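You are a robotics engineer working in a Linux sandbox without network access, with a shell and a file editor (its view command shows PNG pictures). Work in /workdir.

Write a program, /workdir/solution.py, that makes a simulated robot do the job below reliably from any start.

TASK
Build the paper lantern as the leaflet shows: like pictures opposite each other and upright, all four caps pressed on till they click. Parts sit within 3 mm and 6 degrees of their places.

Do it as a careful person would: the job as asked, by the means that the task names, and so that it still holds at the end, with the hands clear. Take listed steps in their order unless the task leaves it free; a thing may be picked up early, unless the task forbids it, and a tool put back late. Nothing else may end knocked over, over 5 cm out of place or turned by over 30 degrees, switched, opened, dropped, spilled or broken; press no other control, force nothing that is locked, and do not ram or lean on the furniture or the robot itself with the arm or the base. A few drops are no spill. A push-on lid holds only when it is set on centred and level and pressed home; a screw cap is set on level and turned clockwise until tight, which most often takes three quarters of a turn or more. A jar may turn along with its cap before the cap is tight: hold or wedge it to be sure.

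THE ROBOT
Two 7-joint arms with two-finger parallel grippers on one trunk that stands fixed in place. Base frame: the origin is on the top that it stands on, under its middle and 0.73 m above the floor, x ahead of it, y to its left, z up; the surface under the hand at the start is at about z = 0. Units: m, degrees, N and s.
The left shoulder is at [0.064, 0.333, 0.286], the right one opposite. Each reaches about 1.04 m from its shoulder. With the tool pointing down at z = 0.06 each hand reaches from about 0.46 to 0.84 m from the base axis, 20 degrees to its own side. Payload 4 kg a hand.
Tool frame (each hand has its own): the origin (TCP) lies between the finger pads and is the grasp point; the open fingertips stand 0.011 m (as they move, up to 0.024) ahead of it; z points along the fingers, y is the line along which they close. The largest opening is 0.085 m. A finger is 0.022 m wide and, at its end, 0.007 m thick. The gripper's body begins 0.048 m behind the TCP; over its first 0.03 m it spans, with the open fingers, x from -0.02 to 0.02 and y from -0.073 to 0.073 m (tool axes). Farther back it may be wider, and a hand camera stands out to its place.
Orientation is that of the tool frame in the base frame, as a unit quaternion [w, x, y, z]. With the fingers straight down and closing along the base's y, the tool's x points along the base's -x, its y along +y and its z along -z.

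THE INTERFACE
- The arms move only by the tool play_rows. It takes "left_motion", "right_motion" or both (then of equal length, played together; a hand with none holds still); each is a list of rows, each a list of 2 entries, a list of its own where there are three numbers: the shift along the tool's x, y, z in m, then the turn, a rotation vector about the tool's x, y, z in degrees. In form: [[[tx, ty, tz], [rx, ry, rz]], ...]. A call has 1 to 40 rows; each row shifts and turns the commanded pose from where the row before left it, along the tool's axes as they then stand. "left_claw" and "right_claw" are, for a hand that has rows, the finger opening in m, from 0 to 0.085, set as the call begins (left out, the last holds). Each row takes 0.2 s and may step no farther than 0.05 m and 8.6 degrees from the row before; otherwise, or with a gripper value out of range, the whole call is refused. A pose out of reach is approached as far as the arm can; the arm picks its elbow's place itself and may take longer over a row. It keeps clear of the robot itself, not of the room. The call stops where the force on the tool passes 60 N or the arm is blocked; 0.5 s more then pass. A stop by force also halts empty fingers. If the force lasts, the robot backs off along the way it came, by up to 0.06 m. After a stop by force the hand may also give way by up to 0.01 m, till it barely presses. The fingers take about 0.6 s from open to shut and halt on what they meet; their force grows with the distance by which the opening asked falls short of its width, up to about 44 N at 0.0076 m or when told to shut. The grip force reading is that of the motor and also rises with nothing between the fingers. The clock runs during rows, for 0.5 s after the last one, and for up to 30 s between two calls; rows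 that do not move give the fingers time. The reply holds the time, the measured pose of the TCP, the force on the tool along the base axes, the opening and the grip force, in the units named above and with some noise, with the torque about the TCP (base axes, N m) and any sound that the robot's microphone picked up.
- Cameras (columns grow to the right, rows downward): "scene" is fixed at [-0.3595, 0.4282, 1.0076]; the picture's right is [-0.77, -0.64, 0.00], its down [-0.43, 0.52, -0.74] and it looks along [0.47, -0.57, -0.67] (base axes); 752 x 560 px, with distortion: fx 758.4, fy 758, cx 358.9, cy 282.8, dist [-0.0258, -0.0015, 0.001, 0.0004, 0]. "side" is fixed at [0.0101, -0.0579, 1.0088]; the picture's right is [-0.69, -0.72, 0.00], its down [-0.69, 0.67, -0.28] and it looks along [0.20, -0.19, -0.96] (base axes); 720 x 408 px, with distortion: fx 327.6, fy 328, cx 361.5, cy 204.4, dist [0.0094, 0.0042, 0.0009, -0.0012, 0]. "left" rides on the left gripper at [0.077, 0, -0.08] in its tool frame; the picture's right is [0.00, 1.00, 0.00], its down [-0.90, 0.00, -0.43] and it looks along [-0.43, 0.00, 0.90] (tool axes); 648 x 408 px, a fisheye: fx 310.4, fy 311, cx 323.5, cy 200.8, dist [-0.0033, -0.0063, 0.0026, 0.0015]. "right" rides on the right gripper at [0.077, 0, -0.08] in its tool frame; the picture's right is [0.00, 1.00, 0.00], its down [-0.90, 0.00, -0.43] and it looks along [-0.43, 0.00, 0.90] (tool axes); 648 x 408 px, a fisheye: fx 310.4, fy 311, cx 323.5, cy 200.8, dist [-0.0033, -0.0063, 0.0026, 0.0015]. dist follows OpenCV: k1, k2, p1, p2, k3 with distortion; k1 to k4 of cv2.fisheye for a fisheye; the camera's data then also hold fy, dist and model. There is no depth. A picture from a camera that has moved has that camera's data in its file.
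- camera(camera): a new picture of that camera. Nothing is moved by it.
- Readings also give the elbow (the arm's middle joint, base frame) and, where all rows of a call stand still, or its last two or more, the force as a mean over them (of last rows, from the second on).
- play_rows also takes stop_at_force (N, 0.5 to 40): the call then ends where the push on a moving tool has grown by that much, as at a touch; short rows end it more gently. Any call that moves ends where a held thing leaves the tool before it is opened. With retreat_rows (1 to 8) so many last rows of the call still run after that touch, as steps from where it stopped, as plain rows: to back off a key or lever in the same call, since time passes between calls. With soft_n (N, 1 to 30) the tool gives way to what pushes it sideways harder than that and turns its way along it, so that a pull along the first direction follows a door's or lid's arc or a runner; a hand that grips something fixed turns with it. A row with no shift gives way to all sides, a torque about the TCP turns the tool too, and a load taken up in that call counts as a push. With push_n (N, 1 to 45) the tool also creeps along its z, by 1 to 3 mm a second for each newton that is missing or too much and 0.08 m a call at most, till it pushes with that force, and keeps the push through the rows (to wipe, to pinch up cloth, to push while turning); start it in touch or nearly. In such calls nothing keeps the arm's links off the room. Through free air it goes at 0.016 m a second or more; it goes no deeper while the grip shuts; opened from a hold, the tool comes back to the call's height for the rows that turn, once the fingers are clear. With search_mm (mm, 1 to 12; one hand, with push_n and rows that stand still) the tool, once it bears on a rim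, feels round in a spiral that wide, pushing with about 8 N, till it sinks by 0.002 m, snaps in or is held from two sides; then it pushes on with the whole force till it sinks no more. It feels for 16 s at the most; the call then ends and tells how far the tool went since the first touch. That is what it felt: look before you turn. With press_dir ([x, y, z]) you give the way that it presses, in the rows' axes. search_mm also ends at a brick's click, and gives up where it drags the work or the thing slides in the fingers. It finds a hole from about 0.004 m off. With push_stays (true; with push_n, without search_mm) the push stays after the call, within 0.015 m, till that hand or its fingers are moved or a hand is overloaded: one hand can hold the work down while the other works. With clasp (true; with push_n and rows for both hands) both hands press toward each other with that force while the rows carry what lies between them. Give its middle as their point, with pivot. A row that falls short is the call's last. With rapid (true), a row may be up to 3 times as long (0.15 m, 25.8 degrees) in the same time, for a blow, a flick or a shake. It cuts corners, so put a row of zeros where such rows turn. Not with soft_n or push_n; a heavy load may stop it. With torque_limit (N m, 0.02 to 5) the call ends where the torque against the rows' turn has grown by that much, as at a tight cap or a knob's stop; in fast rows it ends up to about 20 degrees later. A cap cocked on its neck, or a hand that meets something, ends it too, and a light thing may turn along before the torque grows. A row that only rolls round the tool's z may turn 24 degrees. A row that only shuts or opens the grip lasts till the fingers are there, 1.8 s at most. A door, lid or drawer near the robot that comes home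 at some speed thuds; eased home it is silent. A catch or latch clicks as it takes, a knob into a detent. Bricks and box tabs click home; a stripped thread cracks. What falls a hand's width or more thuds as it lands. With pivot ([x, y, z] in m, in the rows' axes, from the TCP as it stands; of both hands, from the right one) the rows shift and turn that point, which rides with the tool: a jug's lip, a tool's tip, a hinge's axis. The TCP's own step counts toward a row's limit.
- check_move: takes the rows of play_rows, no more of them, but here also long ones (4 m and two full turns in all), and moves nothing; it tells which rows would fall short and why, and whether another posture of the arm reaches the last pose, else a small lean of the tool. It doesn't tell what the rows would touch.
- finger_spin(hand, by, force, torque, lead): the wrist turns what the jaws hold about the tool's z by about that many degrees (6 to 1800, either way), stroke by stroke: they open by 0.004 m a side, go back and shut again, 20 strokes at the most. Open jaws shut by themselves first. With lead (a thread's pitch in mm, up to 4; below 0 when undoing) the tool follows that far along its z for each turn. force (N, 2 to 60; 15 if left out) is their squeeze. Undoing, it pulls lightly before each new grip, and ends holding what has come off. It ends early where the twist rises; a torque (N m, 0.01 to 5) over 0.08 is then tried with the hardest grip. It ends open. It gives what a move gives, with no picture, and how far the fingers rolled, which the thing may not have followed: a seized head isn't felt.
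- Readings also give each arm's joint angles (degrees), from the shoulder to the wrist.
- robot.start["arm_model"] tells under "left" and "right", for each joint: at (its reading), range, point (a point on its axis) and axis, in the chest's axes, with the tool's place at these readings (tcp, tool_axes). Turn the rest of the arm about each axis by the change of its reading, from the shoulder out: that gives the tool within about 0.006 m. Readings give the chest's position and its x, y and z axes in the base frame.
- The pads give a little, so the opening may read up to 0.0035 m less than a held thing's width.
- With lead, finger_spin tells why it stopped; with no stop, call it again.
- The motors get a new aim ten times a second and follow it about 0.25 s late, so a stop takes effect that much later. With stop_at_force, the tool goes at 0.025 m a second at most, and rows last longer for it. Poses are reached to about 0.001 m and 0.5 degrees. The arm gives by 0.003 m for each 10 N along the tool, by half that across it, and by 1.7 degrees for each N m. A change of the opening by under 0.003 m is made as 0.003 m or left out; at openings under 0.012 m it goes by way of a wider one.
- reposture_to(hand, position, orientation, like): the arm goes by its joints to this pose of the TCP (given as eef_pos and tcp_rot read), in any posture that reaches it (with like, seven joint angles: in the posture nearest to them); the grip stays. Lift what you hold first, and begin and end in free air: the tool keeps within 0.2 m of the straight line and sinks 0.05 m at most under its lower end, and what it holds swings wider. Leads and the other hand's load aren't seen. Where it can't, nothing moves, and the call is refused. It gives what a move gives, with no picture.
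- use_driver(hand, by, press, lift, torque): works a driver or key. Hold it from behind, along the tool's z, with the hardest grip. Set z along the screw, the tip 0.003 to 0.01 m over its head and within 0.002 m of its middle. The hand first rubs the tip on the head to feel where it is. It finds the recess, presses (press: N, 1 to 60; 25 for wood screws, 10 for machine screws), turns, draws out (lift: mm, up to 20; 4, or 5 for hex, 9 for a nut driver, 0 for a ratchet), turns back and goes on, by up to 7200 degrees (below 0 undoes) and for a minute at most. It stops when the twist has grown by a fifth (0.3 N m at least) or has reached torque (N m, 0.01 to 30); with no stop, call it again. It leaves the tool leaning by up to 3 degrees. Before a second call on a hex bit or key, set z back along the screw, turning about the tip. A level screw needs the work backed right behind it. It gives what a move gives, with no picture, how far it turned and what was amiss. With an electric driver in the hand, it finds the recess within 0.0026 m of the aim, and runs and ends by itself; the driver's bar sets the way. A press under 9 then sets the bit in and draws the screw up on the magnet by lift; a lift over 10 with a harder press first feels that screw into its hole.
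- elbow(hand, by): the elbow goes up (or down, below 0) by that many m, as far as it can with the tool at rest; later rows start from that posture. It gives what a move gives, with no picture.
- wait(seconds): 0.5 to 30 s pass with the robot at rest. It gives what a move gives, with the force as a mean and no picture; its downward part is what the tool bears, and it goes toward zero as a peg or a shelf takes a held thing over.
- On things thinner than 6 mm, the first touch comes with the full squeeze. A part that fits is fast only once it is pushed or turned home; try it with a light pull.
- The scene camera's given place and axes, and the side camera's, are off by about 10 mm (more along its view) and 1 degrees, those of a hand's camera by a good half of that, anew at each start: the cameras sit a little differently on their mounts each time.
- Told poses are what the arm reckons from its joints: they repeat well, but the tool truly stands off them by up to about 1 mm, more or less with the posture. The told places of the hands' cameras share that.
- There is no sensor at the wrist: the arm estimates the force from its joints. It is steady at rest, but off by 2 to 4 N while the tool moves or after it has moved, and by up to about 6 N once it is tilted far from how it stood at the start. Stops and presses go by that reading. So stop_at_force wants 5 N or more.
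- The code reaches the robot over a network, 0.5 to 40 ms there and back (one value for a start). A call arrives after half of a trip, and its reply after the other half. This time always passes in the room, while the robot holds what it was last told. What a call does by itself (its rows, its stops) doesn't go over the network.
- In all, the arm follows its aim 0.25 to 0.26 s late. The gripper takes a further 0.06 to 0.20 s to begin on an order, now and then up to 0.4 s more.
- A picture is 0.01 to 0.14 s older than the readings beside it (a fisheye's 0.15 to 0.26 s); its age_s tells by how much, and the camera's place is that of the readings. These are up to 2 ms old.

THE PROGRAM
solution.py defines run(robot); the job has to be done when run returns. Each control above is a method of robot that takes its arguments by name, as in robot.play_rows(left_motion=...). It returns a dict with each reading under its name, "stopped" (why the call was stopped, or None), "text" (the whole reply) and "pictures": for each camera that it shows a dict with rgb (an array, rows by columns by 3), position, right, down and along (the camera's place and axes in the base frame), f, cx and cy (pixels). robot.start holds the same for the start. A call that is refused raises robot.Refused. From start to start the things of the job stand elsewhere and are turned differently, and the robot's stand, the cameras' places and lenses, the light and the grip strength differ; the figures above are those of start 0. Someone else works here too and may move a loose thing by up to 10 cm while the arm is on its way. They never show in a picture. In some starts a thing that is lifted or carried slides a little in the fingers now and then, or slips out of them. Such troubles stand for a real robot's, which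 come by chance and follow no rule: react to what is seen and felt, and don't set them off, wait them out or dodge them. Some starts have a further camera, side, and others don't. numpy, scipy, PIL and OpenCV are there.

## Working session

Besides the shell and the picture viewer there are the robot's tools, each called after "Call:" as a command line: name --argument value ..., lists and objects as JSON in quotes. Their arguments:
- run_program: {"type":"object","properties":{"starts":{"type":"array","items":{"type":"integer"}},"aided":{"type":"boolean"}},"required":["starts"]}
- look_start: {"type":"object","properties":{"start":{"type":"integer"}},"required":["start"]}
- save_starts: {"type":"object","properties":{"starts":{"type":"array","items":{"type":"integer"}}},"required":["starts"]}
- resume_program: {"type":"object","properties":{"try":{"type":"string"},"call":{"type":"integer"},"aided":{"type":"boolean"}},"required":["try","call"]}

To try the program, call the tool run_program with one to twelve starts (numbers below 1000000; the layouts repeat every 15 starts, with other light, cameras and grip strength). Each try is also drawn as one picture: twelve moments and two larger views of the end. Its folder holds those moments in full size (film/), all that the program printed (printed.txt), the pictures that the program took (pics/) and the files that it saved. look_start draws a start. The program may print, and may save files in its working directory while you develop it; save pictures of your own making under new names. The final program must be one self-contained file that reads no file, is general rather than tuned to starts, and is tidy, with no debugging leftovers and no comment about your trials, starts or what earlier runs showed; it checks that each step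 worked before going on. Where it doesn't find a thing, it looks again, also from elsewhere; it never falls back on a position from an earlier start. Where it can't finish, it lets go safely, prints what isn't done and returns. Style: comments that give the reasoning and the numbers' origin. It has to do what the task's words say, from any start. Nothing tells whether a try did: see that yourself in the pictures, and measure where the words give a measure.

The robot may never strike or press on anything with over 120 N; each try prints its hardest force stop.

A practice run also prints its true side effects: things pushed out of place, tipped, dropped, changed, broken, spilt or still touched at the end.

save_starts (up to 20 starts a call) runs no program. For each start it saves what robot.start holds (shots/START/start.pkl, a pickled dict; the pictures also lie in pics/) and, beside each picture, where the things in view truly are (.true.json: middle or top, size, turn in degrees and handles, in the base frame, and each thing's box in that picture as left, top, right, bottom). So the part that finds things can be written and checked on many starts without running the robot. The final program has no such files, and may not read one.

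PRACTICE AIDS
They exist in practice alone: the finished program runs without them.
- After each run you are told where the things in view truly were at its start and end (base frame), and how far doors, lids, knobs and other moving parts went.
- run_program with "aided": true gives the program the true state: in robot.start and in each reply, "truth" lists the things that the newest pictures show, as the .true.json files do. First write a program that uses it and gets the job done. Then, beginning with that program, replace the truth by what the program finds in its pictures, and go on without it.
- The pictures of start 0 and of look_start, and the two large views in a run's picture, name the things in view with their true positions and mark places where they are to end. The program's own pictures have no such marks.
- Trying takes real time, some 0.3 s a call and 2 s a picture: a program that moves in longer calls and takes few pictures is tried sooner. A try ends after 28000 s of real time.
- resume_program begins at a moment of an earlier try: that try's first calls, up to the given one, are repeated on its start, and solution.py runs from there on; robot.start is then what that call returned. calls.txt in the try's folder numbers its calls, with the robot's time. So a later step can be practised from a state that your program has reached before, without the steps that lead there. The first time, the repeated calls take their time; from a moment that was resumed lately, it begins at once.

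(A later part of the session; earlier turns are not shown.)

```bash
cd /workdir && cat src/50_hands.py src/60_cell.py
```

```text
# ----------------------------------------------------------------------------------------- moving

STILL = [[0, 0, 0], [0, 0, 0]]
FULLY_OPEN = 0.085


def spaced(poses, pace, twist=8.0):
    """Poses along a path, evenly spaced at no more than pace and twist, without its start."""
    steps = np.array([step_between(a, b) for a, b in zip(poses, poses[1:])])
    effort = np.maximum(length(steps[:, :3]) / pace, np.degrees(length(steps[:, 3:])) / twist) + 1e-9
    marks = np.r_[0, np.cumsum(effort)]
    at = np.interp(np.linspace(0, marks[-1], int(marks[-1]) + 2)[1:], marks, np.arange(len(marks)))
    whole = np.minimum(at.astype(int), len(steps) - 1)
    return [poses[i] @ nudge(steps[i] * share) for i, share in zip(whole, at - whole)]


def rows_through(poses):
    steps = [step_between(a, b) for a, b in zip(poses, poses[1:])]
    return [[step[:3].tolist(), np.degrees(step[3:]).tolist()] for step in steps]


class Hand:
    """One arm with its gripper and camera."""

    def __init__(self, cell, side):
        self.cell, self.side = cell, side
        self.arm = Arm(cell.robot.start['arm_model'][side], np.array(cell.robot.start['chest position']))
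        self.outward = np.sign(self.arm.foot[1])
        self.mount, self.doubt = np.eye(4), 0.008       # the camera's error, and what may be left of it
        self.held = self.grip = None                    # the thing in the fingers, the tool's pose in its frame

    def reading(self, name):
        return self.cell.readings[f'{self.side}_{name}']

    @property
    def tool(self):
        pose = shift(*self.reading('eef_pos'))
        pose[:3, :3] = Rotation.from_quat(np.roll(self.reading('tcp_rot'), -1)).as_matrix()
        return pose

    @property
    def joints(self):
        return np.array(self.reading('joint angles')) * self.arm.signs

    @property
    def other(self):
        return next(hand for hand in self.cell.hands if hand is not self)

    def raised(self, swing, roll=0.0):
        """A posture with the fingers 0.45 m up, well over the leaflet, the tallest thing."""
        return np.array([swing, 5, 0, 75, 0, 100, roll], float)

    @property
    def parked(self):
        return self.raised(75 * self.outward)

    def room(self, without=(), planning=False):
        """This arm's surroundings; for planning ahead, the other arm counts as parked."""
        things = [thing for thing in self.cell.things if thing is not self.held and thing not in without]
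        return Room(self.arm, things, self.other.arm, self.other.parked if planning else self.other.joints)

    def balls(self):
        """The whole arm as it stands."""
        own = hand_balls(self.reading('opening'))
        points, radii = self.arm.balls(self.joints, own)
        points[:len(own)] = carry(self.tool, own[:, :3])
        column = np.c_[np.linspace(self.arm.foot, self.arm.shoulder, 9), np.full(9, 0.048)]
        return np.vstack([np.c_[points, radii], column])

    def look(self):
        picture = self.cell.robot.camera(camera=self.side)['pictures'][self.side]
        mast = [np.c_[np.linspace(a, b, 30), np.full(30, radius)] for a, b, radius in Room.MAST]
        return View(picture, self, np.vstack([self.balls(), self.other.balls(), *mast]))

    # -------------------------------------------------------------------------------- rows

    def play(self, rows, opening=None, **guards):
        """Plays rows and tells whether they were stopped. A held thing has to be there afterwards."""
        for first in range(0, len(rows), 40):
            claw = {} if opening is None else {f'{self.side}_claw': float(np.clip(opening, 0, FULLY_OPEN))}
            reply = self.cell.call('play_rows', **{f'{self.side}_motion': rows[first:first + 40]}, **claw, **guards)
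            if self.held is not None:
                self.held.pose = self.tool @ inverse(self.grip)
                if 'left the tool' in (reply['stopped'] or '') or not self.holds(self.held):
                    thing, self.held = self.held, None
                    self.cell.lose(thing)
                    raise Trouble(f'the {thing.kind} slipped out of the {self.side} hand')
            if reply['stopped']:
                return True
        return False

    def holds(self, thing):
        """The pads give by up to 3.5 mm, and the motor must be pressing."""
        width = HANDLING[thing.kind].width
        return max(0.0008, width - 0.005) < self.reading('opening') < width + 0.004 and self.reading('grasp_force') > 6

    def set_fingers(self, opening):
        self.play([STILL] * 2, opening)

    def grasp(self, thing):
        """Shuts the fingers on a thing, which then sits midway between them."""
        self.play([STILL] * 4, 0)
        if not self.holds(thing):
            raise Trouble(f'the fingers did not get hold of the {thing.kind}')
        self.held, self.grip, thing.seat = thing, inverse(thing.pose) @ self.tool, None

    def straight(self, target, pace=0.03):
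        if self.play(rows_through([self.tool, *spaced([self.tool, target], pace)])):
            raise Trouble(f'the {self.side} hand was stopped: {self.cell.readings["stopped"]}')

    def settle(self, target):
        """Goes to a pose close by, and takes out what the joints' friction leaves over."""
        for _ in range(4):
            distance, angle = apart(self.tool, target)
            if distance < 0.00035 and angle < 0.25:
                break
            self.straight(target, 0.015)

    def feel(self, target, force):
        """Goes toward a pose slowly, and tells whether it was stopped by a touch."""
        return self.play(rows_through([self.tool, *spaced([self.tool, target], 0.005)]), stop_at_force=force)

    def can_follow(self, poses):
        """Asks the robot whether it can take the tool through these poses from where it is."""
        poses = [self.tool, *poses]
        reply = self.cell.robot.check_move(**{f'{self.side}_motion': rows_through(poses)})
        return 'every row is in reach' in reply['text']

    # -------------------------------------------------------------------------------- paths

    def posture(self):
        """The elbow-up posture for the tool's present pose, its roll counted as the wrist stands."""
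        q = self.arm.solve(self.tool)
        q[6] = self.joints[6] + wrap(q[6] - self.joints[6])
        return q

    def travel(self, target, opening=None):
        """Takes the tool to a pose along a free path; the fingers open or shut on the way."""
        balls = hand_balls(self.reading('opening'))
        if opening is not None:
            balls = np.vstack([balls, hand_balls(opening)])
        if self.held is not None:
            balls = np.vstack([balls, held_balls(self.held, self.grip)])
        legs = self.room().route(self.posture(), self.arm.solve(target), balls)
        if legs is None:
            raise OutOfReach(f'no free path for the {self.side} hand')
        legs[0][0], legs[-1][-1] = self.tool, target
        if not self.can_follow(thinned(np.vstack(legs))):
            raise OutOfReach(f'the {self.side} arm cannot follow its path')
        # The motors lag, so the tool rests for a row between legs rather than cut the corner.
        pace = 0.045 if self.held is None else 0.03
        rows = [row for leg in legs for row in rows_through([leg[0], *spaced(leg, pace)]) + [STILL]]
        if self.play(rows, opening) or apart(self.tool, target)[0] > 0.012:
            raise Trouble(f'the {self.side} hand did not arrive: {self.cell.readings["stopped"]}')

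    def reposture(self, q):
        """Goes by the joints to a raised posture; this undoes the drift of the elbow in rows."""
        tool = self.arm.chain(q)[2]
        self.cell.call('reposture_to', hand=self.side, position=place_of(tool).tolist(),
                       orientation=np.roll(Rotation.from_matrix(tool[:3, :3]).as_quat(), 1).tolist(),
                       like=(q * self.arm.signs).tolist())

    def rise(self):
        """Takes the hand up to where it may move by its joints, as that can sink by 0.05 m."""
        if self.tool[2, 3] > 0.36 and lean_of(self.tool) < 35:
            return
        q = self.posture()
        for swing, roll in itertools.product((0, -25, 25), (q[6], 0.7 * q[6])):
            try:
                return self.travel(self.arm.chain(self.raised(np.clip(q[0] + swing, -150, 150), roll))[2])
            except OutOfReach:
                continue
        self.straight(shift(z=0.37 - self.tool[2, 3]) @ self.tool)

    def park(self):
        if np.abs(self.joints - self.parked).max() > 10:
            self.rise()
            self.reposture(self.parked)

    def go(self, target, opening=None):
        """Takes the empty hand to a pose, by way of a fresh posture if the present one does not serve."""
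        self.other.park()
        if abs(self.joints[2]) < 45:
            try:
                return self.travel(target, opening)
            except OutOfReach:
                pass
        q = self.arm.solve(target)
        self.rise()
        self.reposture(self.raised(np.clip(q[0] * self.outward, -70, 150) * self.outward, q[6]))
        self.travel(target, opening)

    def view_of(self, target, distance, slant=0.0, bearing=0.0, roll=None):
        """A picture of a point with the fingers aimed at it, as nearly as the arm can from the
        wished side: slant degrees off the vertical, toward bearing, with the wrist at roll.
        """
        self.other.park()
        grid = np.array([(s, b, r, d) for s in (0, 12, 24, 36, 48) for b in (ROUND if s else [0])
                         for r in ROUND for d in (distance, distance + 0.06)], float)
        back = np.tile(np.eye(4), (len(grid), 1, 1))
        back[:, 2, 3] = -grid[:, 3]
        poses = shift(*target) @ turn('z', grid[:, 1]) @ turn('y', grid[:, 0]) @ turn('z', grid[:, 2]) @ DOWN @ back
        q = self.arm.solve(poses)
        wished = (turn('z', bearing) @ turn('y', slant))[:3, 2]
        costs = np.degrees(np.arccos(np.clip(-poses[:, :3, 2] @ wished, -1, 1))) + 200 * (grid[:, 3] - distance)
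        costs += 0.03 * np.abs(q[:, 6] - self.joints[6]) if roll is None else 0.4 * np.abs(q[:, 6] - roll)
        costs += np.maximum(0, 10 - self.arm.slack(q))
        poses = poses[np.argsort(costs)]
        for pose in poses[self.room().allows(poses, hand_balls(FULLY_OPEN), 0.02)][:6]:
            try:
                self.go(pose, FULLY_OPEN)
                return self.steady_look()
            except OutOfReach:
                continue
        return None

    def steady_look(self):
        """A picture is up to 0.26 s older than its pose, so the arm first comes to rest."""
        self.play([STILL])
        return self.look()


def thinned(poses, count=30):
    """No more than count poses of a path, its end among them."""
    return list(poses[np.unique(np.linspace(0, len(poses) - 1, count + 1).round().astype(int))[1:]])


# ------------------------------------------------------------------------------- knowing the table

def modelled(kind, pose=np.eye(4)):
    """A thing at a pose; a rack comes with its four parts."""
    thing = Thing(kind, pose)
    part, places, depth = RACKS.get(kind, (None, [], 0))
    return [thing] + [Thing(part, pose @ place, Seat(thing, place, depth)) for place in places]


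def groove_signs(views, post, things):
    """For the post's faces toward +x, +y, -x and -y: how much darker the middle is, and how well seen."""
    sums, weights = np.zeros(4), np.zeros(4)
    heights = np.linspace(0.06, SHOULDER - 0.006, 14)
    for view, (number, yaw) in itertools.product(views, enumerate(QUARTERS)):
        face = post.pose @ turn('z', yaw)
        toward = carry(inverse(face), [view.eye])[0]
        facing = toward[0] / np.hypot(*toward[:2])
        points = carry(face, [(0.01, y, z) for z in heights for y in (-0.0066, 0, 0.0066)])
        seen = view.sees(points, things).reshape(-1, 3).all(1)
        if facing > 0.4 and toward[0] > 0.035 and seen.sum() > 2:
            light = np.log(sample(view.image, view.pixels(points).reshape(-1, 3, 2)).mean(-1)[seen])
            weight = facing ** 2 * seen.sum() * toward[0] / length(toward - (0, 0, 0.1)) ** 2
            sums[number] += weight * np.median(light[:, ::2].min(1) - light[:, 1])
            weights[number] += weight
    return sums / np.maximum(weights, 1e-9), weights


def picture_on(views, panel, things):
    """Which picture a panel shows, or None if too little of it is in sight."""
    paper = np.array([(x, 0, z) for x in np.linspace(-0.036, 0.036, 13) for z in np.linspace(0.03, 0.115, 15)])
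    counts = {'toadstool': 0.0, 'fir': 0.0}
    for view in views:
        toward = unit(carry(inverse(panel.pose), [view.eye])[0] - (0, 0, 0.07))
        points = carry(panel.pose, paper + (0, 0.0025 * np.sign(toward[1]), 0))
        pixels = view.pixels(points[view.sees(points, things)])[None]
        if abs(toward[1]) > 0.15 and pixels.size:
            for name in counts:
                counts[name] += sample(view.colour(name), pixels).sum()
    best = max(counts, key=counts.get)
    return best if counts[best] > 6 and counts[best] > 0.8 * sum(counts.values()) else None


class Cell:
    """The robot and what it knows of the table."""

    def __init__(self, robot):
        self.robot, self.readings, self.heard = robot, robot.start, []
        self.hands = [Hand(self, side) for side in ('left', 'right')]
        self.things, self.lost, self.doubted, self.overview = [], [], [], []

    def call(self, control, **arguments):
        try:
            self.readings = getattr(self.robot, control)(**arguments)
        except self.robot.Refused as refusal:
            raise OutOfReach(f'{control} was refused: {refusal}') from None
        self.heard += [line for line in self.readings['text'].splitlines() if line.startswith('heard')]
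        return self.readings

    def all(self, kind):
        return [thing for thing in self.things if thing.kind == kind]

    @property
    def base(self):
        return self.all('base')[0]

    def family(self, host):
        """A thing and the parts that stand in it."""
        return [host] + [thing for thing in self.things if thing.host is host]

    def lose(self, thing):
        """Takes a thing out of the model until it is found again."""
        thing.seat = None
        self.things.remove(thing)
        self.lost.append(thing)

    def nearest_hands(self, place):
        """The hands, the one first that has the place nearer to the middle of its reach."""
        return sorted(self.hands, key=lambda hand: abs(length((place - hand.arm.foot)[:2]) - 0.42))

    # ------------------------------------------------------------------------------ first look

    def sweep(self, radius=0.36, swings=(-62, -20, 25, 70)):
        """Overhead pictures round the foot of each arm; the long side of a picture lies outward."""
        views = []
        for hand in self.hands:
            for swing in swings:
                try:
                    hand.go(shift(*hand.arm.foot) @ turn('z', swing * hand.outward) @ shift(radius, 0, 0.43)
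                            @ turn('z', 90) @ DOWN @ turn('y', 20), FULLY_OPEN)
                except OutOfReach:
                    continue
                views.append(hand.steady_look())
        return [view for view in views if view.useful]

    def search(self, kind, count, views, period=0, cell=0.004, least=0.5, needs=0.5):
        """Adds up to count things of a kind to the model: the likeliest whose outlines are there."""
        found = []
        places = Map(views, self.things, (0.3, 0), 0.9, cell).candidates(modelled(kind), period, 2 * count + 1)
        for pose, score in places:
            group = modelled(kind, pose)
            if score > least:
                guess = fit(views, [Guess(group)], self.things + group)
                if guess.share > needs and guess.points > 10:
                    found.append((score * guess.share, group))
        for _, group in sorted(found, key=lambda entry: -entry[0]):
            if count and all(length(group[0].place - thing.place) > 0.018 for thing in self.all(kind)):
                self.things += group
                count -= 1

    def survey(self):
        """Finds everything. Large things come first: they calibrate the cameras for the small ones."""
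        for hand in self.hands:
            hand.rise()
        for hand in sorted(self.hands, key=lambda hand: -hand.tool[1, 3] * hand.outward):
            hand.park()
        wanted = {'leaflet': 1, 'panel rack': 1, 'post rack': 1, 'base': 1, 'crown': 1, 'candle': 1, 'cap': 4}
        for sweep in ((), (0.5, (-40, 0, 45, 90)), (0.27, (-70, -35, 5, 50, 110))):
            self.overview += self.sweep(*sweep)
            for kind, period, cell in (('leaflet', 360, 0.012), ('panel rack', 180, 0.006), ('post rack', 180, 0.006),
                                       ('base', 90, 0.006), ('crown', 90, 0.006), ('paper box', 180, 0.008)):
                if not self.all(kind):
                    self.search(kind, 1, self.overview, period, cell, needs=0.25)
            if all(self.all(kind) for kind in ('leaflet', 'panel rack', 'post rack', 'base')):
                if self.hands[0].doubt > 0.005:
                    self.calibrate()
                for kind in ('candle', 'cap'):
                    self.search(kind, wanted[kind] - len(self.all(kind)), self.overview)
            missing = [kind for kind, count in wanted.items() if len(self.all(kind)) < count]
            if not missing:
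                return
        raise Trouble('not found: ' + ', '.join(missing))

    def calibrate(self):
        """Finds how the cameras really sit on the hands.

        Rolling the wrist swings a mount's error round while the things stay put, which tells the
        two apart; two distances tell a shift of the camera from a tilt.
        """
        flat = [Guess([thing]) for thing in self.all('base') + self.all('crown')]
        racks = [Guess(self.family(self.all(kind)[0])) for kind in RACKS]
        fit(self.overview, flat + racks, self.things, 10, self.hands)
        for hand in self.hands[::-1]:
            target = self.base.place + (0, 0, BASE_TOP)
            views = [hand.view_of(target, distance, roll=roll) for distance, roll in
                     ((0.27, 130), (0.13, 135), (0.13, 45), (0.13, -45), (0.13, -135), (0.27, -50))]
            views = [view for view in views if view is not None]
            for reach in (12, 5):
                fit(views + [view for view in self.overview if view.hand is hand], flat, self.things, reach, [hand])
            hand.doubt = 0.003
            self.overview += views
        fit(self.overview, flat + racks, self.things, 6)

    def inspect(self, kind, read):
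        """Looks at a rack from its sides until read tells that all of its parts are known."""
        rack, views = self.all(kind + ' rack')[0], []
        sides = (45, 225, 135, 315) if kind == 'post' else (90, 270, 60, 240)
        for hand, side in itertools.product(self.nearest_hands(rack.place), sides):
            view = hand.view_of(rack.place + (0, 0, 0.11), 0.14, 30, yaw_of(rack.pose) + side)
            if view is not None:
                views.append(view)
                fit(views, [Guess(self.family(rack))], self.things)
            if len(views) > 1:
                fit(views, [Guess([rack])] + [Guess([part], PLAY[kind], part.pose) for part in self.all(kind)],
                    self.things)
                if all([read(views, part) for part in self.all(kind)]):
                    return
        raise Trouble(f'could not tell the {kind}s apart')

    def read_grooves(self, views, post):
        """Turns the model of a post so that its grooves face its own +x and +y."""
        signs, weights = groove_signs(views, post, self.things)
        votes = np.clip(signs / GROOVE_DARK - 1, -1, 1) * weights / (weights + 5)
        scores = votes + np.roll(votes, -1)
        post.pose = post.pose @ turn('z', 90 * scores.argmax())
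        return np.diff(np.sort(scores))[-1] > 0.5

    def read_picture(self, views, panel):
        panel.picture = picture_on(views, panel, self.things)
        return panel.picture is not None


GROOVE_DARK = 0.4       # about half of what a groove is darker than the wood beside it, as a logarithm
PLAY = {'post': (0.001, 0.001, 0, 0.7, 0.7, 2), 'panel': (0.002, 0.001, 0, 2, 0, 0.7)}      # in their racks
```

```bash
cd /workdir && cat src/70_job.py dev/trace.py dev/judge.py dev/common.py dev/build.sh dev/feas.py; cat /tmp/v1.py /tmp/v2.py
```

```text
# --------------------------------------------------------------------------------------- building

# The leaflet's steps: the kind of part, its picture, its seats in the base's frame and their depth.
# A post's grooves face its own +x and +y, and so its two neighbours.
STEPS = [
    ('candle', None, [shift(z=BASE_TOP - RECESS)], RECESS),
    ('post', None, [turn('z', a) @ shift(-CORNER, -CORNER, BASE_TOP - TENON) for a in QUARTERS], TENON),
    ('panel', 'toadstool', [turn('z', a) @ shift(0, -CORNER, BASE_TOP) for a in (0, 180)], CROWN_SEAT - BASE_TOP),
    ('panel', 'fir', [turn('z', a) @ shift(0, -CORNER, BASE_TOP) for a in (90, 270)], CROWN_SEAT - BASE_TOP),
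    ('crown', None, [shift(z=CROWN_SEAT)], PIN),
    ('cap', None, [shift(x, y, CROWN_SEAT + CROWN_THICK) for x, y in CORNERS], PIN - CROWN_THICK),
]
IN_HAND = (0.002, 0.0003, 0.004, 0.7, 2, 0.5)       # a part can slide and turn between the pads, little else
STEADY = (0.002, 0.002, 0, 0, 0, 1)                 # the lantern, since it was last seen
# Where a part that catches on the rim is tried next, along the tool's x and y. The camera judges x
# less well, as it looks at the part from that side.
RETRIES = [(0, 0), (0, 0), (0.0015, 0), (-0.0015, 0), (0, 0.0012), (0, -0.0012), (0.003, 0), (-0.003, 0)]


class Builder:
    def __init__(self, cell):
        self.cell = cell
        self.steps = [(kind, picture, [Seat(cell.base, local, entry) for local in places])
                      for kind, picture, places, entry in STEPS]
        self.barred = []            # hands and tool poses that did not work
        self.clicked = set()        # caps that were heard to click
        self.way_back = None        # the move that undoes the one in hand

    def next_step(self):
        """The loose parts and the free seats of the first step that is not done."""
        taken = [thing.seat for thing in self.cell.things]
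        for kind, picture, seats in self.steps:
            free = [seat for seat in seats if seat not in taken]
            if free:
                return [thing for thing in self.cell.all(kind)
                        if thing.picture == picture and thing.seat not in seats], free
        return None

    def build(self):
        for _ in range(10):
            try:
                while self.next_step():
                    move = self.choose(*self.next_step())
                    self.fetch(move)
                    self.deliver(move)
                    if move.thing.kind == 'cap':
                        self.press(move.hand, move.thing)
                return
            except Trouble as trouble:
                print('Going on after:', trouble)
                self.recover()
        raise Trouble('too many things went wrong')

    def is_barred(self, move):
        return any(hand is move.hand and np.less(apart(tool, end @ move.grip), (0.008, 12)).all()
                   for hand, tool in self.barred for end in (move.thing.pose, move.goal))

    def choose(self, parts, seats):
        move = best_move(self.cell.hands, parts, seats, self.is_barred)
        if move is None:
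            raise Trouble('no move')
        return move

    # ----------------------------------------------------------------------------- one part

    def fetch(self, move):
        cell, hand, thing, handling = self.cell, move.hand, move.thing, HANDLING[move.thing.kind]
        try:
            hand.go(thing.pose @ move.grip @ shift(z=-handling.standoff), handling.opening)
        except OutOfReach:
            self.barred.append((hand, thing.pose @ move.grip))
            raise
        view = hand.steady_look()
        guess = fit([view], [Guess(cell.family(thing.host or thing))], cell.things)
        if thing.host:
            guess = fit([view], [Guess([thing], PLAY[thing.kind], thing.pose)], cell.things, 5)
        if guess.share < 0.4:
            cell.doubted.append(thing.place)
            raise Trouble(f'the {thing.kind} is not where it was')
        pick = thing.pose @ move.grip
        path = move.path(hand.room([thing]))
        if path is None or not hand.can_follow([pick, *thinned(np.vstack(path)), move.goal @ move.grip]):
            self.barred.append((hand, move.goal @ move.grip))
            raise OutOfReach(f'the {hand.side} arm cannot bring the {thing.kind} to its place')
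        hand.settle(pick @ shift(z=-handling.standoff + 0.015))
        cell.doubted.append(thing.place)
        if hand.feel(pick, 8):
            raise Trouble(f'the fingers met something on their way to the {thing.kind}')
        hand.settle(pick)
        self.way_back = Move(hand, thing, move.grip, thing.seat or Seat(None, thing.pose, 0.01), np.eye(4), 0)
        rise = lift_height(thing)
        hand.grasp(thing)
        hand.straight(shift(z=rise) @ hand.tool, 0.015)
        self.look_at_held(hand)
        cell.doubted.clear()

    def look_at_held(self, hand, host=None, spread=IN_HAND):
        """Corrects how the held part sits in the fingers and, in the same picture, where its host stands."""
        thing, view = hand.held, hand.steady_look()
        pads = hand.tool @ shift(z=0.011)
        upright = pads @ turn('y', np.degrees(np.arctan2(pads[2, 0], pads[2, 2])))
        guesses = [Guess([thing], spread, upright)] + ([Guess(self.cell.family(host), STEADY)] if host else [])
        fit([view], guesses, self.cell.things)
        hand.grip = inverse(thing.pose) @ hand.tool

    def deliver(self, move):
        move.hand.travel(shift(z=move.seat.entry + HOVER) @ move.goal @ move.hand.grip)
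        self.put_in(move)
        self.let_go(move)

    def put_in(self, move):
        hand, thing, seat, push = move.hand, move.thing, move.seat, HANDLING[move.thing.kind].push
        for offset in RETRIES:
            self.look_at_held(hand, seat.host)
            aside = shift(*hand.tool[:2, :2] @ offset)
            hand.settle(aside @ shift(z=seat.entry + 0.008) @ move.goal @ hand.grip)
            hand.feel(aside @ shift(z=-0.003) @ move.goal @ hand.grip, push)
            if thing.place[2] - move.goal[2, 3] < 0.005:
                return
            hand.straight(shift(z=seat.entry + HOVER) @ move.goal @ hand.grip, 0.015)
        self.barred.append((hand, move.goal @ move.grip))
        raise Trouble(f'the {thing.kind} does not go in')

    def let_go(self, move):
        cell, hand, thing, handling = self.cell, move.hand, move.thing, HANDLING[move.thing.kind]
        hand.held, thing.pose, thing.seat = None, move.goal, move.seat
        hand.set_fingers(handling.width + 0.014)
        hand.straight(hand.tool @ shift(z=-handling.standoff), 0.02)
        view = hand.steady_look()
        fit([view], [Guess(cell.family(thing.host or thing), STEADY)], cell.things)
        fit([view], [Guess([thing], (0,) * 6)], cell.things)

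    def press(self, hand, cap):
        """Presses a cap home with the shut fingertips: in a grip it would ride up between the pads.

        A cap clicks at 14 to 20 N and sinks by 1.3 mm as it does.
        """
        tool = hand.tool
        edge = np.clip(-0.05 * tool[2, 0], -0.009, 0.009)       # a leaning hand presses with its lower edge
        tool[:3, 3] = cap.place + (0, 0, CAP_HEIGHT) - tool[:3, :3] @ (edge, 0, fingertips(0))
        hand.play([STILL] * 4, 0)
        hand.settle(shift(z=0.005) @ tool)
        hand.play([STILL] * 3)
        at_rest, sunk = hand.reading('contact_force')[2], 0
        self.cell.heard.clear()
        while sunk < 0.04:
            aim = tool.copy()
            aim[2, 3], sunk = hand.tool[2, 3] - 0.004, sunk + 0.004
            hand.play(rows_through([hand.tool, aim]) + [STILL] * 2)
            if any('snap' in sound for sound in self.cell.heard):
                self.clicked.add(cap)
            if hand.reading('contact_force')[2] - at_rest > (24 if cap in self.clicked else 38):
                break
        height = hand.tool[2, 3] - tool[2, 3]
        print('PRESS', cap in self.clicked, round(height, 4), hand.reading('contact_force'), sunk)
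        hand.straight(shift(z=sunk + 0.03) @ hand.tool, 0.015)

    # ----------------------------------------------------------------------------- mishaps

    def recover(self):
        cell = self.cell
        for hand in cell.hands:
            if hand.held is not None:
                self.deliver(self.way_back)
        if cell.lost or cell.doubted:
            cell.robot.wait(seconds=2)
            raise Trouble('lost')


def run(robot):
    cell = Cell(robot)
    try:
        cell.survey()
        cell.inspect('post', cell.read_grooves)
        cell.inspect('panel', cell.read_picture)
        Builder(cell).build()
    except Trouble as trouble:
        print('Not finished:', trouble)
        return
    for hand in cell.hands:
        hand.park()


# ===== development tracing =====
import pickle as _pk, time as _tm, sys as _sys
np.set_printoptions(precision=3, suppress=True, linewidth=220)
_LOG = {'shots': [], 'truth': None, 't0': _tm.time()}
def _wrap(cls, name, after):
    f = getattr(cls, name)
    def g(*a, **k):
        r = f(*a, **k); after(r, *a, **k); return r
    setattr(cls, name, g)
class _Spy:
    def __init__(s, r): s.r = r; s.start = r.start; s.Refused = r.Refused; s.n = 0; s.last = r.start
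    def __getattr__(s, name):
        def f(**k):
            s.n += 1
            try: r = getattr(s.r, name)(**k)
            except s.r.Refused as e: print('  REFUSED', name, e); raise
            if r.get('truth'): _LOG['truth'] = r['truth']
            if name == 'camera':
                d = dict(r['pictures'][k['camera']]); cell = _LOG.get('cell')
                d.update(cam=k['camera'], truth=r.get('truth'), n=s.n, state={a: b for a, b in s.last.items() if a not in ('pictures', 'truth', 'text')},
                         tag='/'.join(_sys._getframe(i).f_code.co_name for i in (3, 4)),
                         things=[(t.kind, t.pose.copy(), t.picture, cell.things.index(t.host) if t.host in cell.things else None) for t in cell.things], mounts=[h.mount.copy() for h in cell.hands],
                         held=[None if h.held is None else cell.things.index(h.held) for h in cell.hands])
                d.pop('rgb'); d['file'] = 'pics/%03d_%s.png' % (s.n, k['camera']); _LOG['shots'].append(d)
            elif name == 'check_move':
                if 'every row is in reach' not in r['text']: print('  [%d] CHECK' % s.n, r['text'][:420].replace('\n', ' | '), 'joints', s.last[list(k)[0].split('_')[0] + '_joint angles'])
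            else:
                s.last = r
                ex = [l[:110] for l in r['text'].split('\n') if not l.startswith(('left_', 'right_', 'chest', 'time_s', 'stopped', 'head pan')) and 'joints allow a turn' not in l]
                if r['stopped'] or ex:
                    h = k.get('hand') or list(k)[0].split('_')[0]
                    print('  [%d] t=%.1f %s' % (s.n, r['time_s'], name), (r['stopped'] or '')[:60], ex, r[h + '_eef_pos'], 'F', r[h + '_contact_force'], r[h + '_opening'], r[h + '_grasp_force'])
            return r
        return f
_wrap(Cell, '__init__', lambda r, s, robot: _LOG.update(cell=s))
_NAMES = {'base': 'base', 'candle': 'candle', 'post': 'grooved', 'panel': ' panel', 'crown': 'crown', 'cap': 'cap', 'leaflet': 'leaflet', 'panel rack': 'panel rack'}
def _vs(t):
    L = [x for x in _LOG['truth'] or [] if _NAMES.get(t.kind, '?') in x['name']]
    if not L: return ''
    x = min(L, key=lambda x: length(np.array(x['centre']) - t.middle))
    per = {'base': 90, 'crown': 90, 'post': 360, 'leaflet': 360, 'cap': 1, 'candle': 1}.get(t.kind, 180)
    return 'err %s %.1f t%s %s' % (((t.middle - x['centre']) * 1e3).round(1), wrap(yaw_of(t.pose) - x['yaw'], per), x['tilt'], x['name'].split()[0] if t.kind == 'panel' else '')
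_fit = fit
def fit(views, guesses, things, *a, **k):
    old = [g.frame.copy() for g in guesses]
    r = _fit(views, guesses, things, *a, **k)
    who = _sys._getframe(1).f_code.co_name
    if who not in ('search', 'inspect', 'calibrate') and not who.startswith('<'):
        for g, o in zip(guesses, old):
            d = step_between(o, g.frame)
            print('    [%d] %s %s(%d) %.2f/%d by %s %s %s' % (_LOG['spy'].n, who, g.things[0].kind, len(g.things), g.share, g.points, (d[:3] * 1e3).round(1), np.degrees(d[3:]).round(1), _vs(g.things[0])))
    return r
_best = best_move
def best_move(*a, **k):
    t = _tm.process_time(); m = _best(*a, **k)
    if m: print('MOVE [%d] t=%.0f %s %s %s cost %.0f lean %.0f/%.0f cpu %.1f' % (_LOG['spy'].n, _LOG['spy'].last['time_s'], m.hand.side, m.thing.kind, m.thing.place, m.cost, lean_of(m.thing.pose @ m.grip), lean_of(m.goal @ m.grip), _tm.process_time() - t))
    return m
def _after_cal(r, s):
    for h in s.hands: m = step_between(np.eye(4), h.mount); print('  mount', h.side, m[:3] * 1e3, np.degrees(m[3:]))
_wrap(Cell, 'calibrate', _after_cal)
_run = run
def run(robot):
    _LOG['spy'] = _Spy(robot)
    try: _run(_LOG['spy'])
    finally:
        _pk.dump(dict(shots=_LOG['shots'], truth=_LOG['truth']), open('shots.pkl', 'wb'))
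        for x in _LOG['spy'].r.camera(camera='scene').get('truth') or []:
            print('END', x['name'], x['centre'], x['yaw'], x['tilt'])
        print('real time %.0f s, cpu %.0f s' % (_tm.time() - _LOG['t0'], _tm.process_time())); print(' ' * 3000)
"""Summarise a run folder from the END lines (aided) and the notable trace lines."""
import sys,glob,re,ast,numpy as np
def judge(E):
    B=[e for e in E if e[0]=='lantern base']
    if not B: return 'no truth'
    c,yaw=np.array(B[0][1]),np.radians(B[0][2]); R=np.array([[np.cos(yaw),np.sin(yaw)],[-np.sin(yaw),np.cos(yaw)]]); bad=[]; pics={}
    for n,p,y,t in E:
        l=R@(np.array(p[:2])-c[:2]); a=np.sort(np.abs(l)); z=p[2]
        want={'battery candle':(0,0,.052),'grooved post':(.058,.058,.097),'toadstool panel':(0,.058,.091),'fir panel':(0,.058,.091),'crown frame':(0,0,.163),'post cap':(.058,.058,.180)}.get(n)
        if not want: continue
        if np.hypot(*(a-want[:2]))>0.003 or abs(z-want[2])>0.0011 or t>4: bad.append((n,p,y,t))
        elif 'panel' in n: pics.setdefault(n,[]).append(l)
        elif n=='grooved post':
            d=(np.degrees(np.arctan2(-l[1],-l[0]))+B[0][2]-45-y+180)%360-180
            if abs(d)>6: bad.append(('post yaw',round(d)))
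    for n,L in pics.items():
        if len(L)==2 and np.linalg.norm(L[0]+L[1])>0.01: bad.append((n,'not opposite'))
    return 'OK' if not bad else 'BAD %d %s'%(len(bad),bad[:2])
for d in sorted(glob.glob('/workdir/runs/%s_*'%sys.argv[1]),key=lambda d:int(d.split('start')[-1])):
    L=open(d+'/printed.txt').read().split('\n'); E=[]
    for l in L:
        m=re.match(r'END (.*) (\[.*\]) (\S+) (\S+)',l)
        if m: E.append((m[1],ast.literal_eval(m[2]),float(m[3]),float(m[4])))
    print('==',d.split('/')[-1],judge(E),[l for l in L if l.startswith('real')])
    for l in L:
        if l.startswith(('Going','Not fin','Trace','  REFUSED','NOTE')) or 'CHECK' in l or 'Error' in l or ('heard' in l and 'snap' not in l) or 'left the tool' in l or 'PRESS False' in l: print('   ',l[:int(sys.argv[2]) if len(sys.argv)>2 else 200])
import sys,pickle,json,glob,time,os; sys.path.insert(0,'/workdir'); sys.path.insert(0,'/workdir/dev')
from solution import *
from mont import mont
np.set_printoptions(precision=3,suppress=True,linewidth=200)
NAMES={'lantern base':'base','battery candle':'candle','grooved post':'post','toadstool panel':'panel','fir panel':'panel','crown frame':'crown','post cap':'cap','panel rack':'panel rack','paper lantern leaflet':'leaflet'}
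def truth_things(L,racks=True):
    T=[]
    for t in L:
        k=NAMES.get(t['name'])
        if not k: continue
        c=t['centre']; th=Thing(k,on_table(c[0],c[1],t['yaw'],c[2]-t['size'][2]/2 if k in('post','panel') or c[2]>0.04 and k!='leaflet' else 0))
        if k=='panel': th.picture=t['name'].split()[0]
        T.append(th)
    P=[t for t in T if t.kind=='post']
    if racks and len(P)==4:
        xy=np.array([p.place[:2] for p in P]); d=np.linalg.svd(xy-xy.mean(0))[2][0]
        T.append(Thing('post rack',on_table(*xy.mean(0),np.degrees(np.arctan2(d[1],d[0])))))
    return T
def seat_up(T):
    for t in T:
        R=[r for r in T if r.kind==t.kind+' rack']
        if R: t.seat=Seat(R[0],inverse(R[0].pose)@t.pose,RACKS[R[0].kind][2])
    return T
def layout(s):
    seen={}
    files=[f for ss in range(s%15,60,15) for f in glob.glob(f'/workdir/shots/{ss}/pics/*.true.json')]
    L=[t for f in files for t in json.load(open(f))['things']]
    for f in glob.glob('/workdir/dev/extra_truth/%d_*.json'%(s%15)): L+=json.load(open(f))
    for t in L:
        if not any(k[0]==t['name'] and np.linalg.norm(np.array(k[1])-t['centre'])<0.01 for k in seen): seen[(t['name'],tuple(t['centre']))]=t
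    return truth_things(list(seen.values()))
def draw(view,things,scale=2,im=None,col=(255,0,255)):
    if im is None: im=cv2.resize(view.rgb,None,fx=scale,fy=scale,interpolation=cv2.INTER_CUBIC)[:,:,::-1].copy()
    for th in things:
        for s in th.solids:
            P=carry(th.pose,s.points); eye=place_of(view.pose); d=unit(P.mean(0)-eye); a=unit(np.cross(d,[0.3,0.5,0.8])); b=np.cross(d,a)
            r=P-eye; z=r@d
            if z.min()<=0.001: continue
            h=ConvexHull(np.c_[r@a/z,r@b/z]).vertices
            for i,j in zip(h,np.roll(h,1)):
                uv=view.pixels(np.linspace(P[i],P[j],8)); cv2.polylines(im,[np.int32(((uv+.5)*scale-.5)*16)],False,col,1,cv2.LINE_AA,4)
    return im
_m=pickle.load(open('/workdir/shots/0/start.pkl','rb'))
ARMS={k:Arm(_m['arm_model'][k],np.array(_m['chest position'])) for k in('left','right')}
class FakeHand:
    def __init__(s): s.mount=np.eye(4); s.doubt=0.007
def tool_of(st,h):
    w,x,y,z=st[h+'_tcp_rot']; T=shift(*st[h+'_eef_pos']); T[:3,:3]=Rotation.from_quat([x,y,z,w]).as_matrix(); return T
def mkview(d,hands):
    h=d['cam']; st=d['state']; B=[]
    for k,a in ARMS.items():
        hb=hand_balls(st[k+'_opening']); p,r=a.balls(np.array(st[k+'_joint angles'])*a.signs,hb); p[:len(hb)]=carry(tool_of(st,k),hb[:,:3])
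        B+=[np.c_[p,r],np.c_[np.linspace(a.foot,a.shoulder,8),np.full(8,0.05)]]
    for a,b,r in Room.MAST: B.append(np.c_[np.linspace(a,b,25),np.full(25,r)])
    return View(d,hands[h],np.vstack(B))
def classim(v):
    C={'table':(255,128,0),'brown':(0,0,255),'orange':(0,200,255),'wood':(0,255,0),'white':(255,0,255)}
    im=sum(v.colour(k)[...,None]/255*np.array(c) for k,c in C.items())
    return np.uint8(np.clip(im,0,255)*(0.3+0.7*v.clear[...,None]/255))
def full_layout(s):
    T=layout(s)
    if not any(t.kind=='panel rack' for t in T):
        P=[t for t in T if t.kind=='panel']; c=np.mean([p.place for p in P],0); T.append(Thing('panel rack',on_table(c[0],c[1],yaw_of(P[0].pose))))
    return seat_up(T)
PARK={'left':np.array([70,5,0,75,0,100,0.]),'right':np.array([-70,5,0,75,0,100,0.])}

class PlanHand:
    def __init__(s,side,T): s.side=side; s.arm=ARMS[side]; s.T=T
    def room(s,without=(),planning=True):
        o='left' if s.side=='right' else 'right'; P={'left':np.array([75,5,0,75,0,100,0.]),'right':np.array([-75,5,0,75,0,100,0.])}
        return Room(s.arm,[t for t in s.T if t not in without],ARMS[o],P[o])
def load(run):
    d=pickle.load(open(f'/workdir/runs/{run}/shots.pkl','rb'))
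    F=sorted([f for f in os.listdir(f'/workdir/runs/{run}/pics') if f.endswith('.png') and not f.startswith('000')],key=lambda f:int(f.split('_')[0]))
    F=F[len(F)-len(d['shots'])-(1 if F[-1].endswith('scene.png') and d['shots'][-1]['cam']!='scene' else 0):]
    for s,f in zip(d['shots'],F): s['run']=run; s['file']='pics/'+f; assert s['cam'] in f,(s['n'],f)
    return {s['n']:s for s in d['shots'] if s['cam'] in('left','right')}
def shot(s):
    H={k:FakeHand() for k in('left','right')}
    for k,m in zip(H,s['mounts']): H[k].mount=m.copy(); H[k].doubt=0.003
    d=dict(s); d['rgb']=cv2.imread(f"/workdir/runs/{s['run']}/{s['file']}")[:,:,::-1].copy()
    T=[]
    for k,p,pic,host in s['things']: t=Thing(k,p.copy()); t.picture=pic; T.append(t)
    for t,x in zip(T,s['things']):
        if x[3] is not None: t.seat=Seat(T[x[3]],inverse(T[x[3]].pose)@t.pose,0.014)
    return mkview(d,H),T
def dots(view,group,things,im,scale=2):
    p,n,c=outline(view,group,things)
    if len(p):
        off,st=edges(view,p,n,c,3); met=((st>0.2)&(np.abs(off)<1.3)).any(1)
        for uv,m in zip(view.pixels(p),met): cv2.circle(im,tuple(np.int32((uv+.5)*scale-.5).tolist()),1,(0,255,0) if m else (0,0,255),-1)
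    return im
#!/bin/bash
# usage: build.sh [extra file appended]
cd /workdir; cat src/[0-9]*.py "$@" > solution.py; python -c "import ast;ast.parse(open('solution.py').read())"
import sys; sys.path.insert(0,'/workdir/dev')
from common import *
for s in map(int,sys.argv[1:]):
    T=full_layout(s); base=[t for t in T if t.kind=='base'][0]; out=f'{s:2d}'; t0=time.time(); H=[PlanHand(k,T) for k in('left','right')]
    for kind,pic,places,entry in STEPS:
        out+=f' | {pic or kind}'; S=[Seat(base,p,entry) for p in places]
        while S:
            loose=[t for t in T if t.kind==kind and t.picture==pic and t.host is not base]
            m=best_move(H,loose,S)
            if m:
                out+=' %s%d/%d'%(m.hand.side[0].upper(),lean_of(m.thing.pose@m.grip),lean_of(m.goal@m.grip)); th,seat,goal=m.thing,m.seat,m.goal
            else:
                th=loose[0]; seat=S[0]; goal=seat.pose; out+=' NONE'
            S.remove(seat); th.seat=seat; th.pose=goal
    print(out,'%.0fs'%(time.time()-t0),flush=True)
import sys; sys.path.insert(0,'/workdir/dev')
from common import *
S=load(sys.argv[1]); ims=[]
for n in map(int,sys.argv[2:]):
    v,T=shot(S[n]); im=cv2.resize(v.rgb,None,fx=2,fy=2,interpolation=cv2.INTER_CUBIC)[:,:,::-1].copy()
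    im=dots(v,T,T,im)[60:760,330:970]; cv2.putText(im,str(n),(5,25),0,0.8,(0,255,255),2); ims.append(im)
while len(ims)%3: ims.append(ims[0]*0)
cv2.imwrite('/tmp/v.png',np.vstack([np.hstack(ims[i:i+3]) for i in range(0,len(ims),3)]))
import sys; sys.path.insert(0,'/workdir/dev')
from common import *
ims=[]
for a in sys.argv[1:]:
    run,n=a.split(':'); v,T=shot(load(run)[int(n)]); im=cv2.resize(v.rgb,None,fx=1.5,fy=1.5,interpolation=cv2.INTER_CUBIC)[:,:,::-1].copy()
    if T: im=dots(v,T,T,im,1.5)
    cv2.putText(im,a,(5,25),0,0.8,(0,255,255),2); ims.append(im)
while len(ims)%2: ims.append(ims[0]*0)
cv2.imwrite('/tmp/v.png',np.vstack([np.hstack(ims[i:i+2]) for i in range(0,len(ims),2)]))
```

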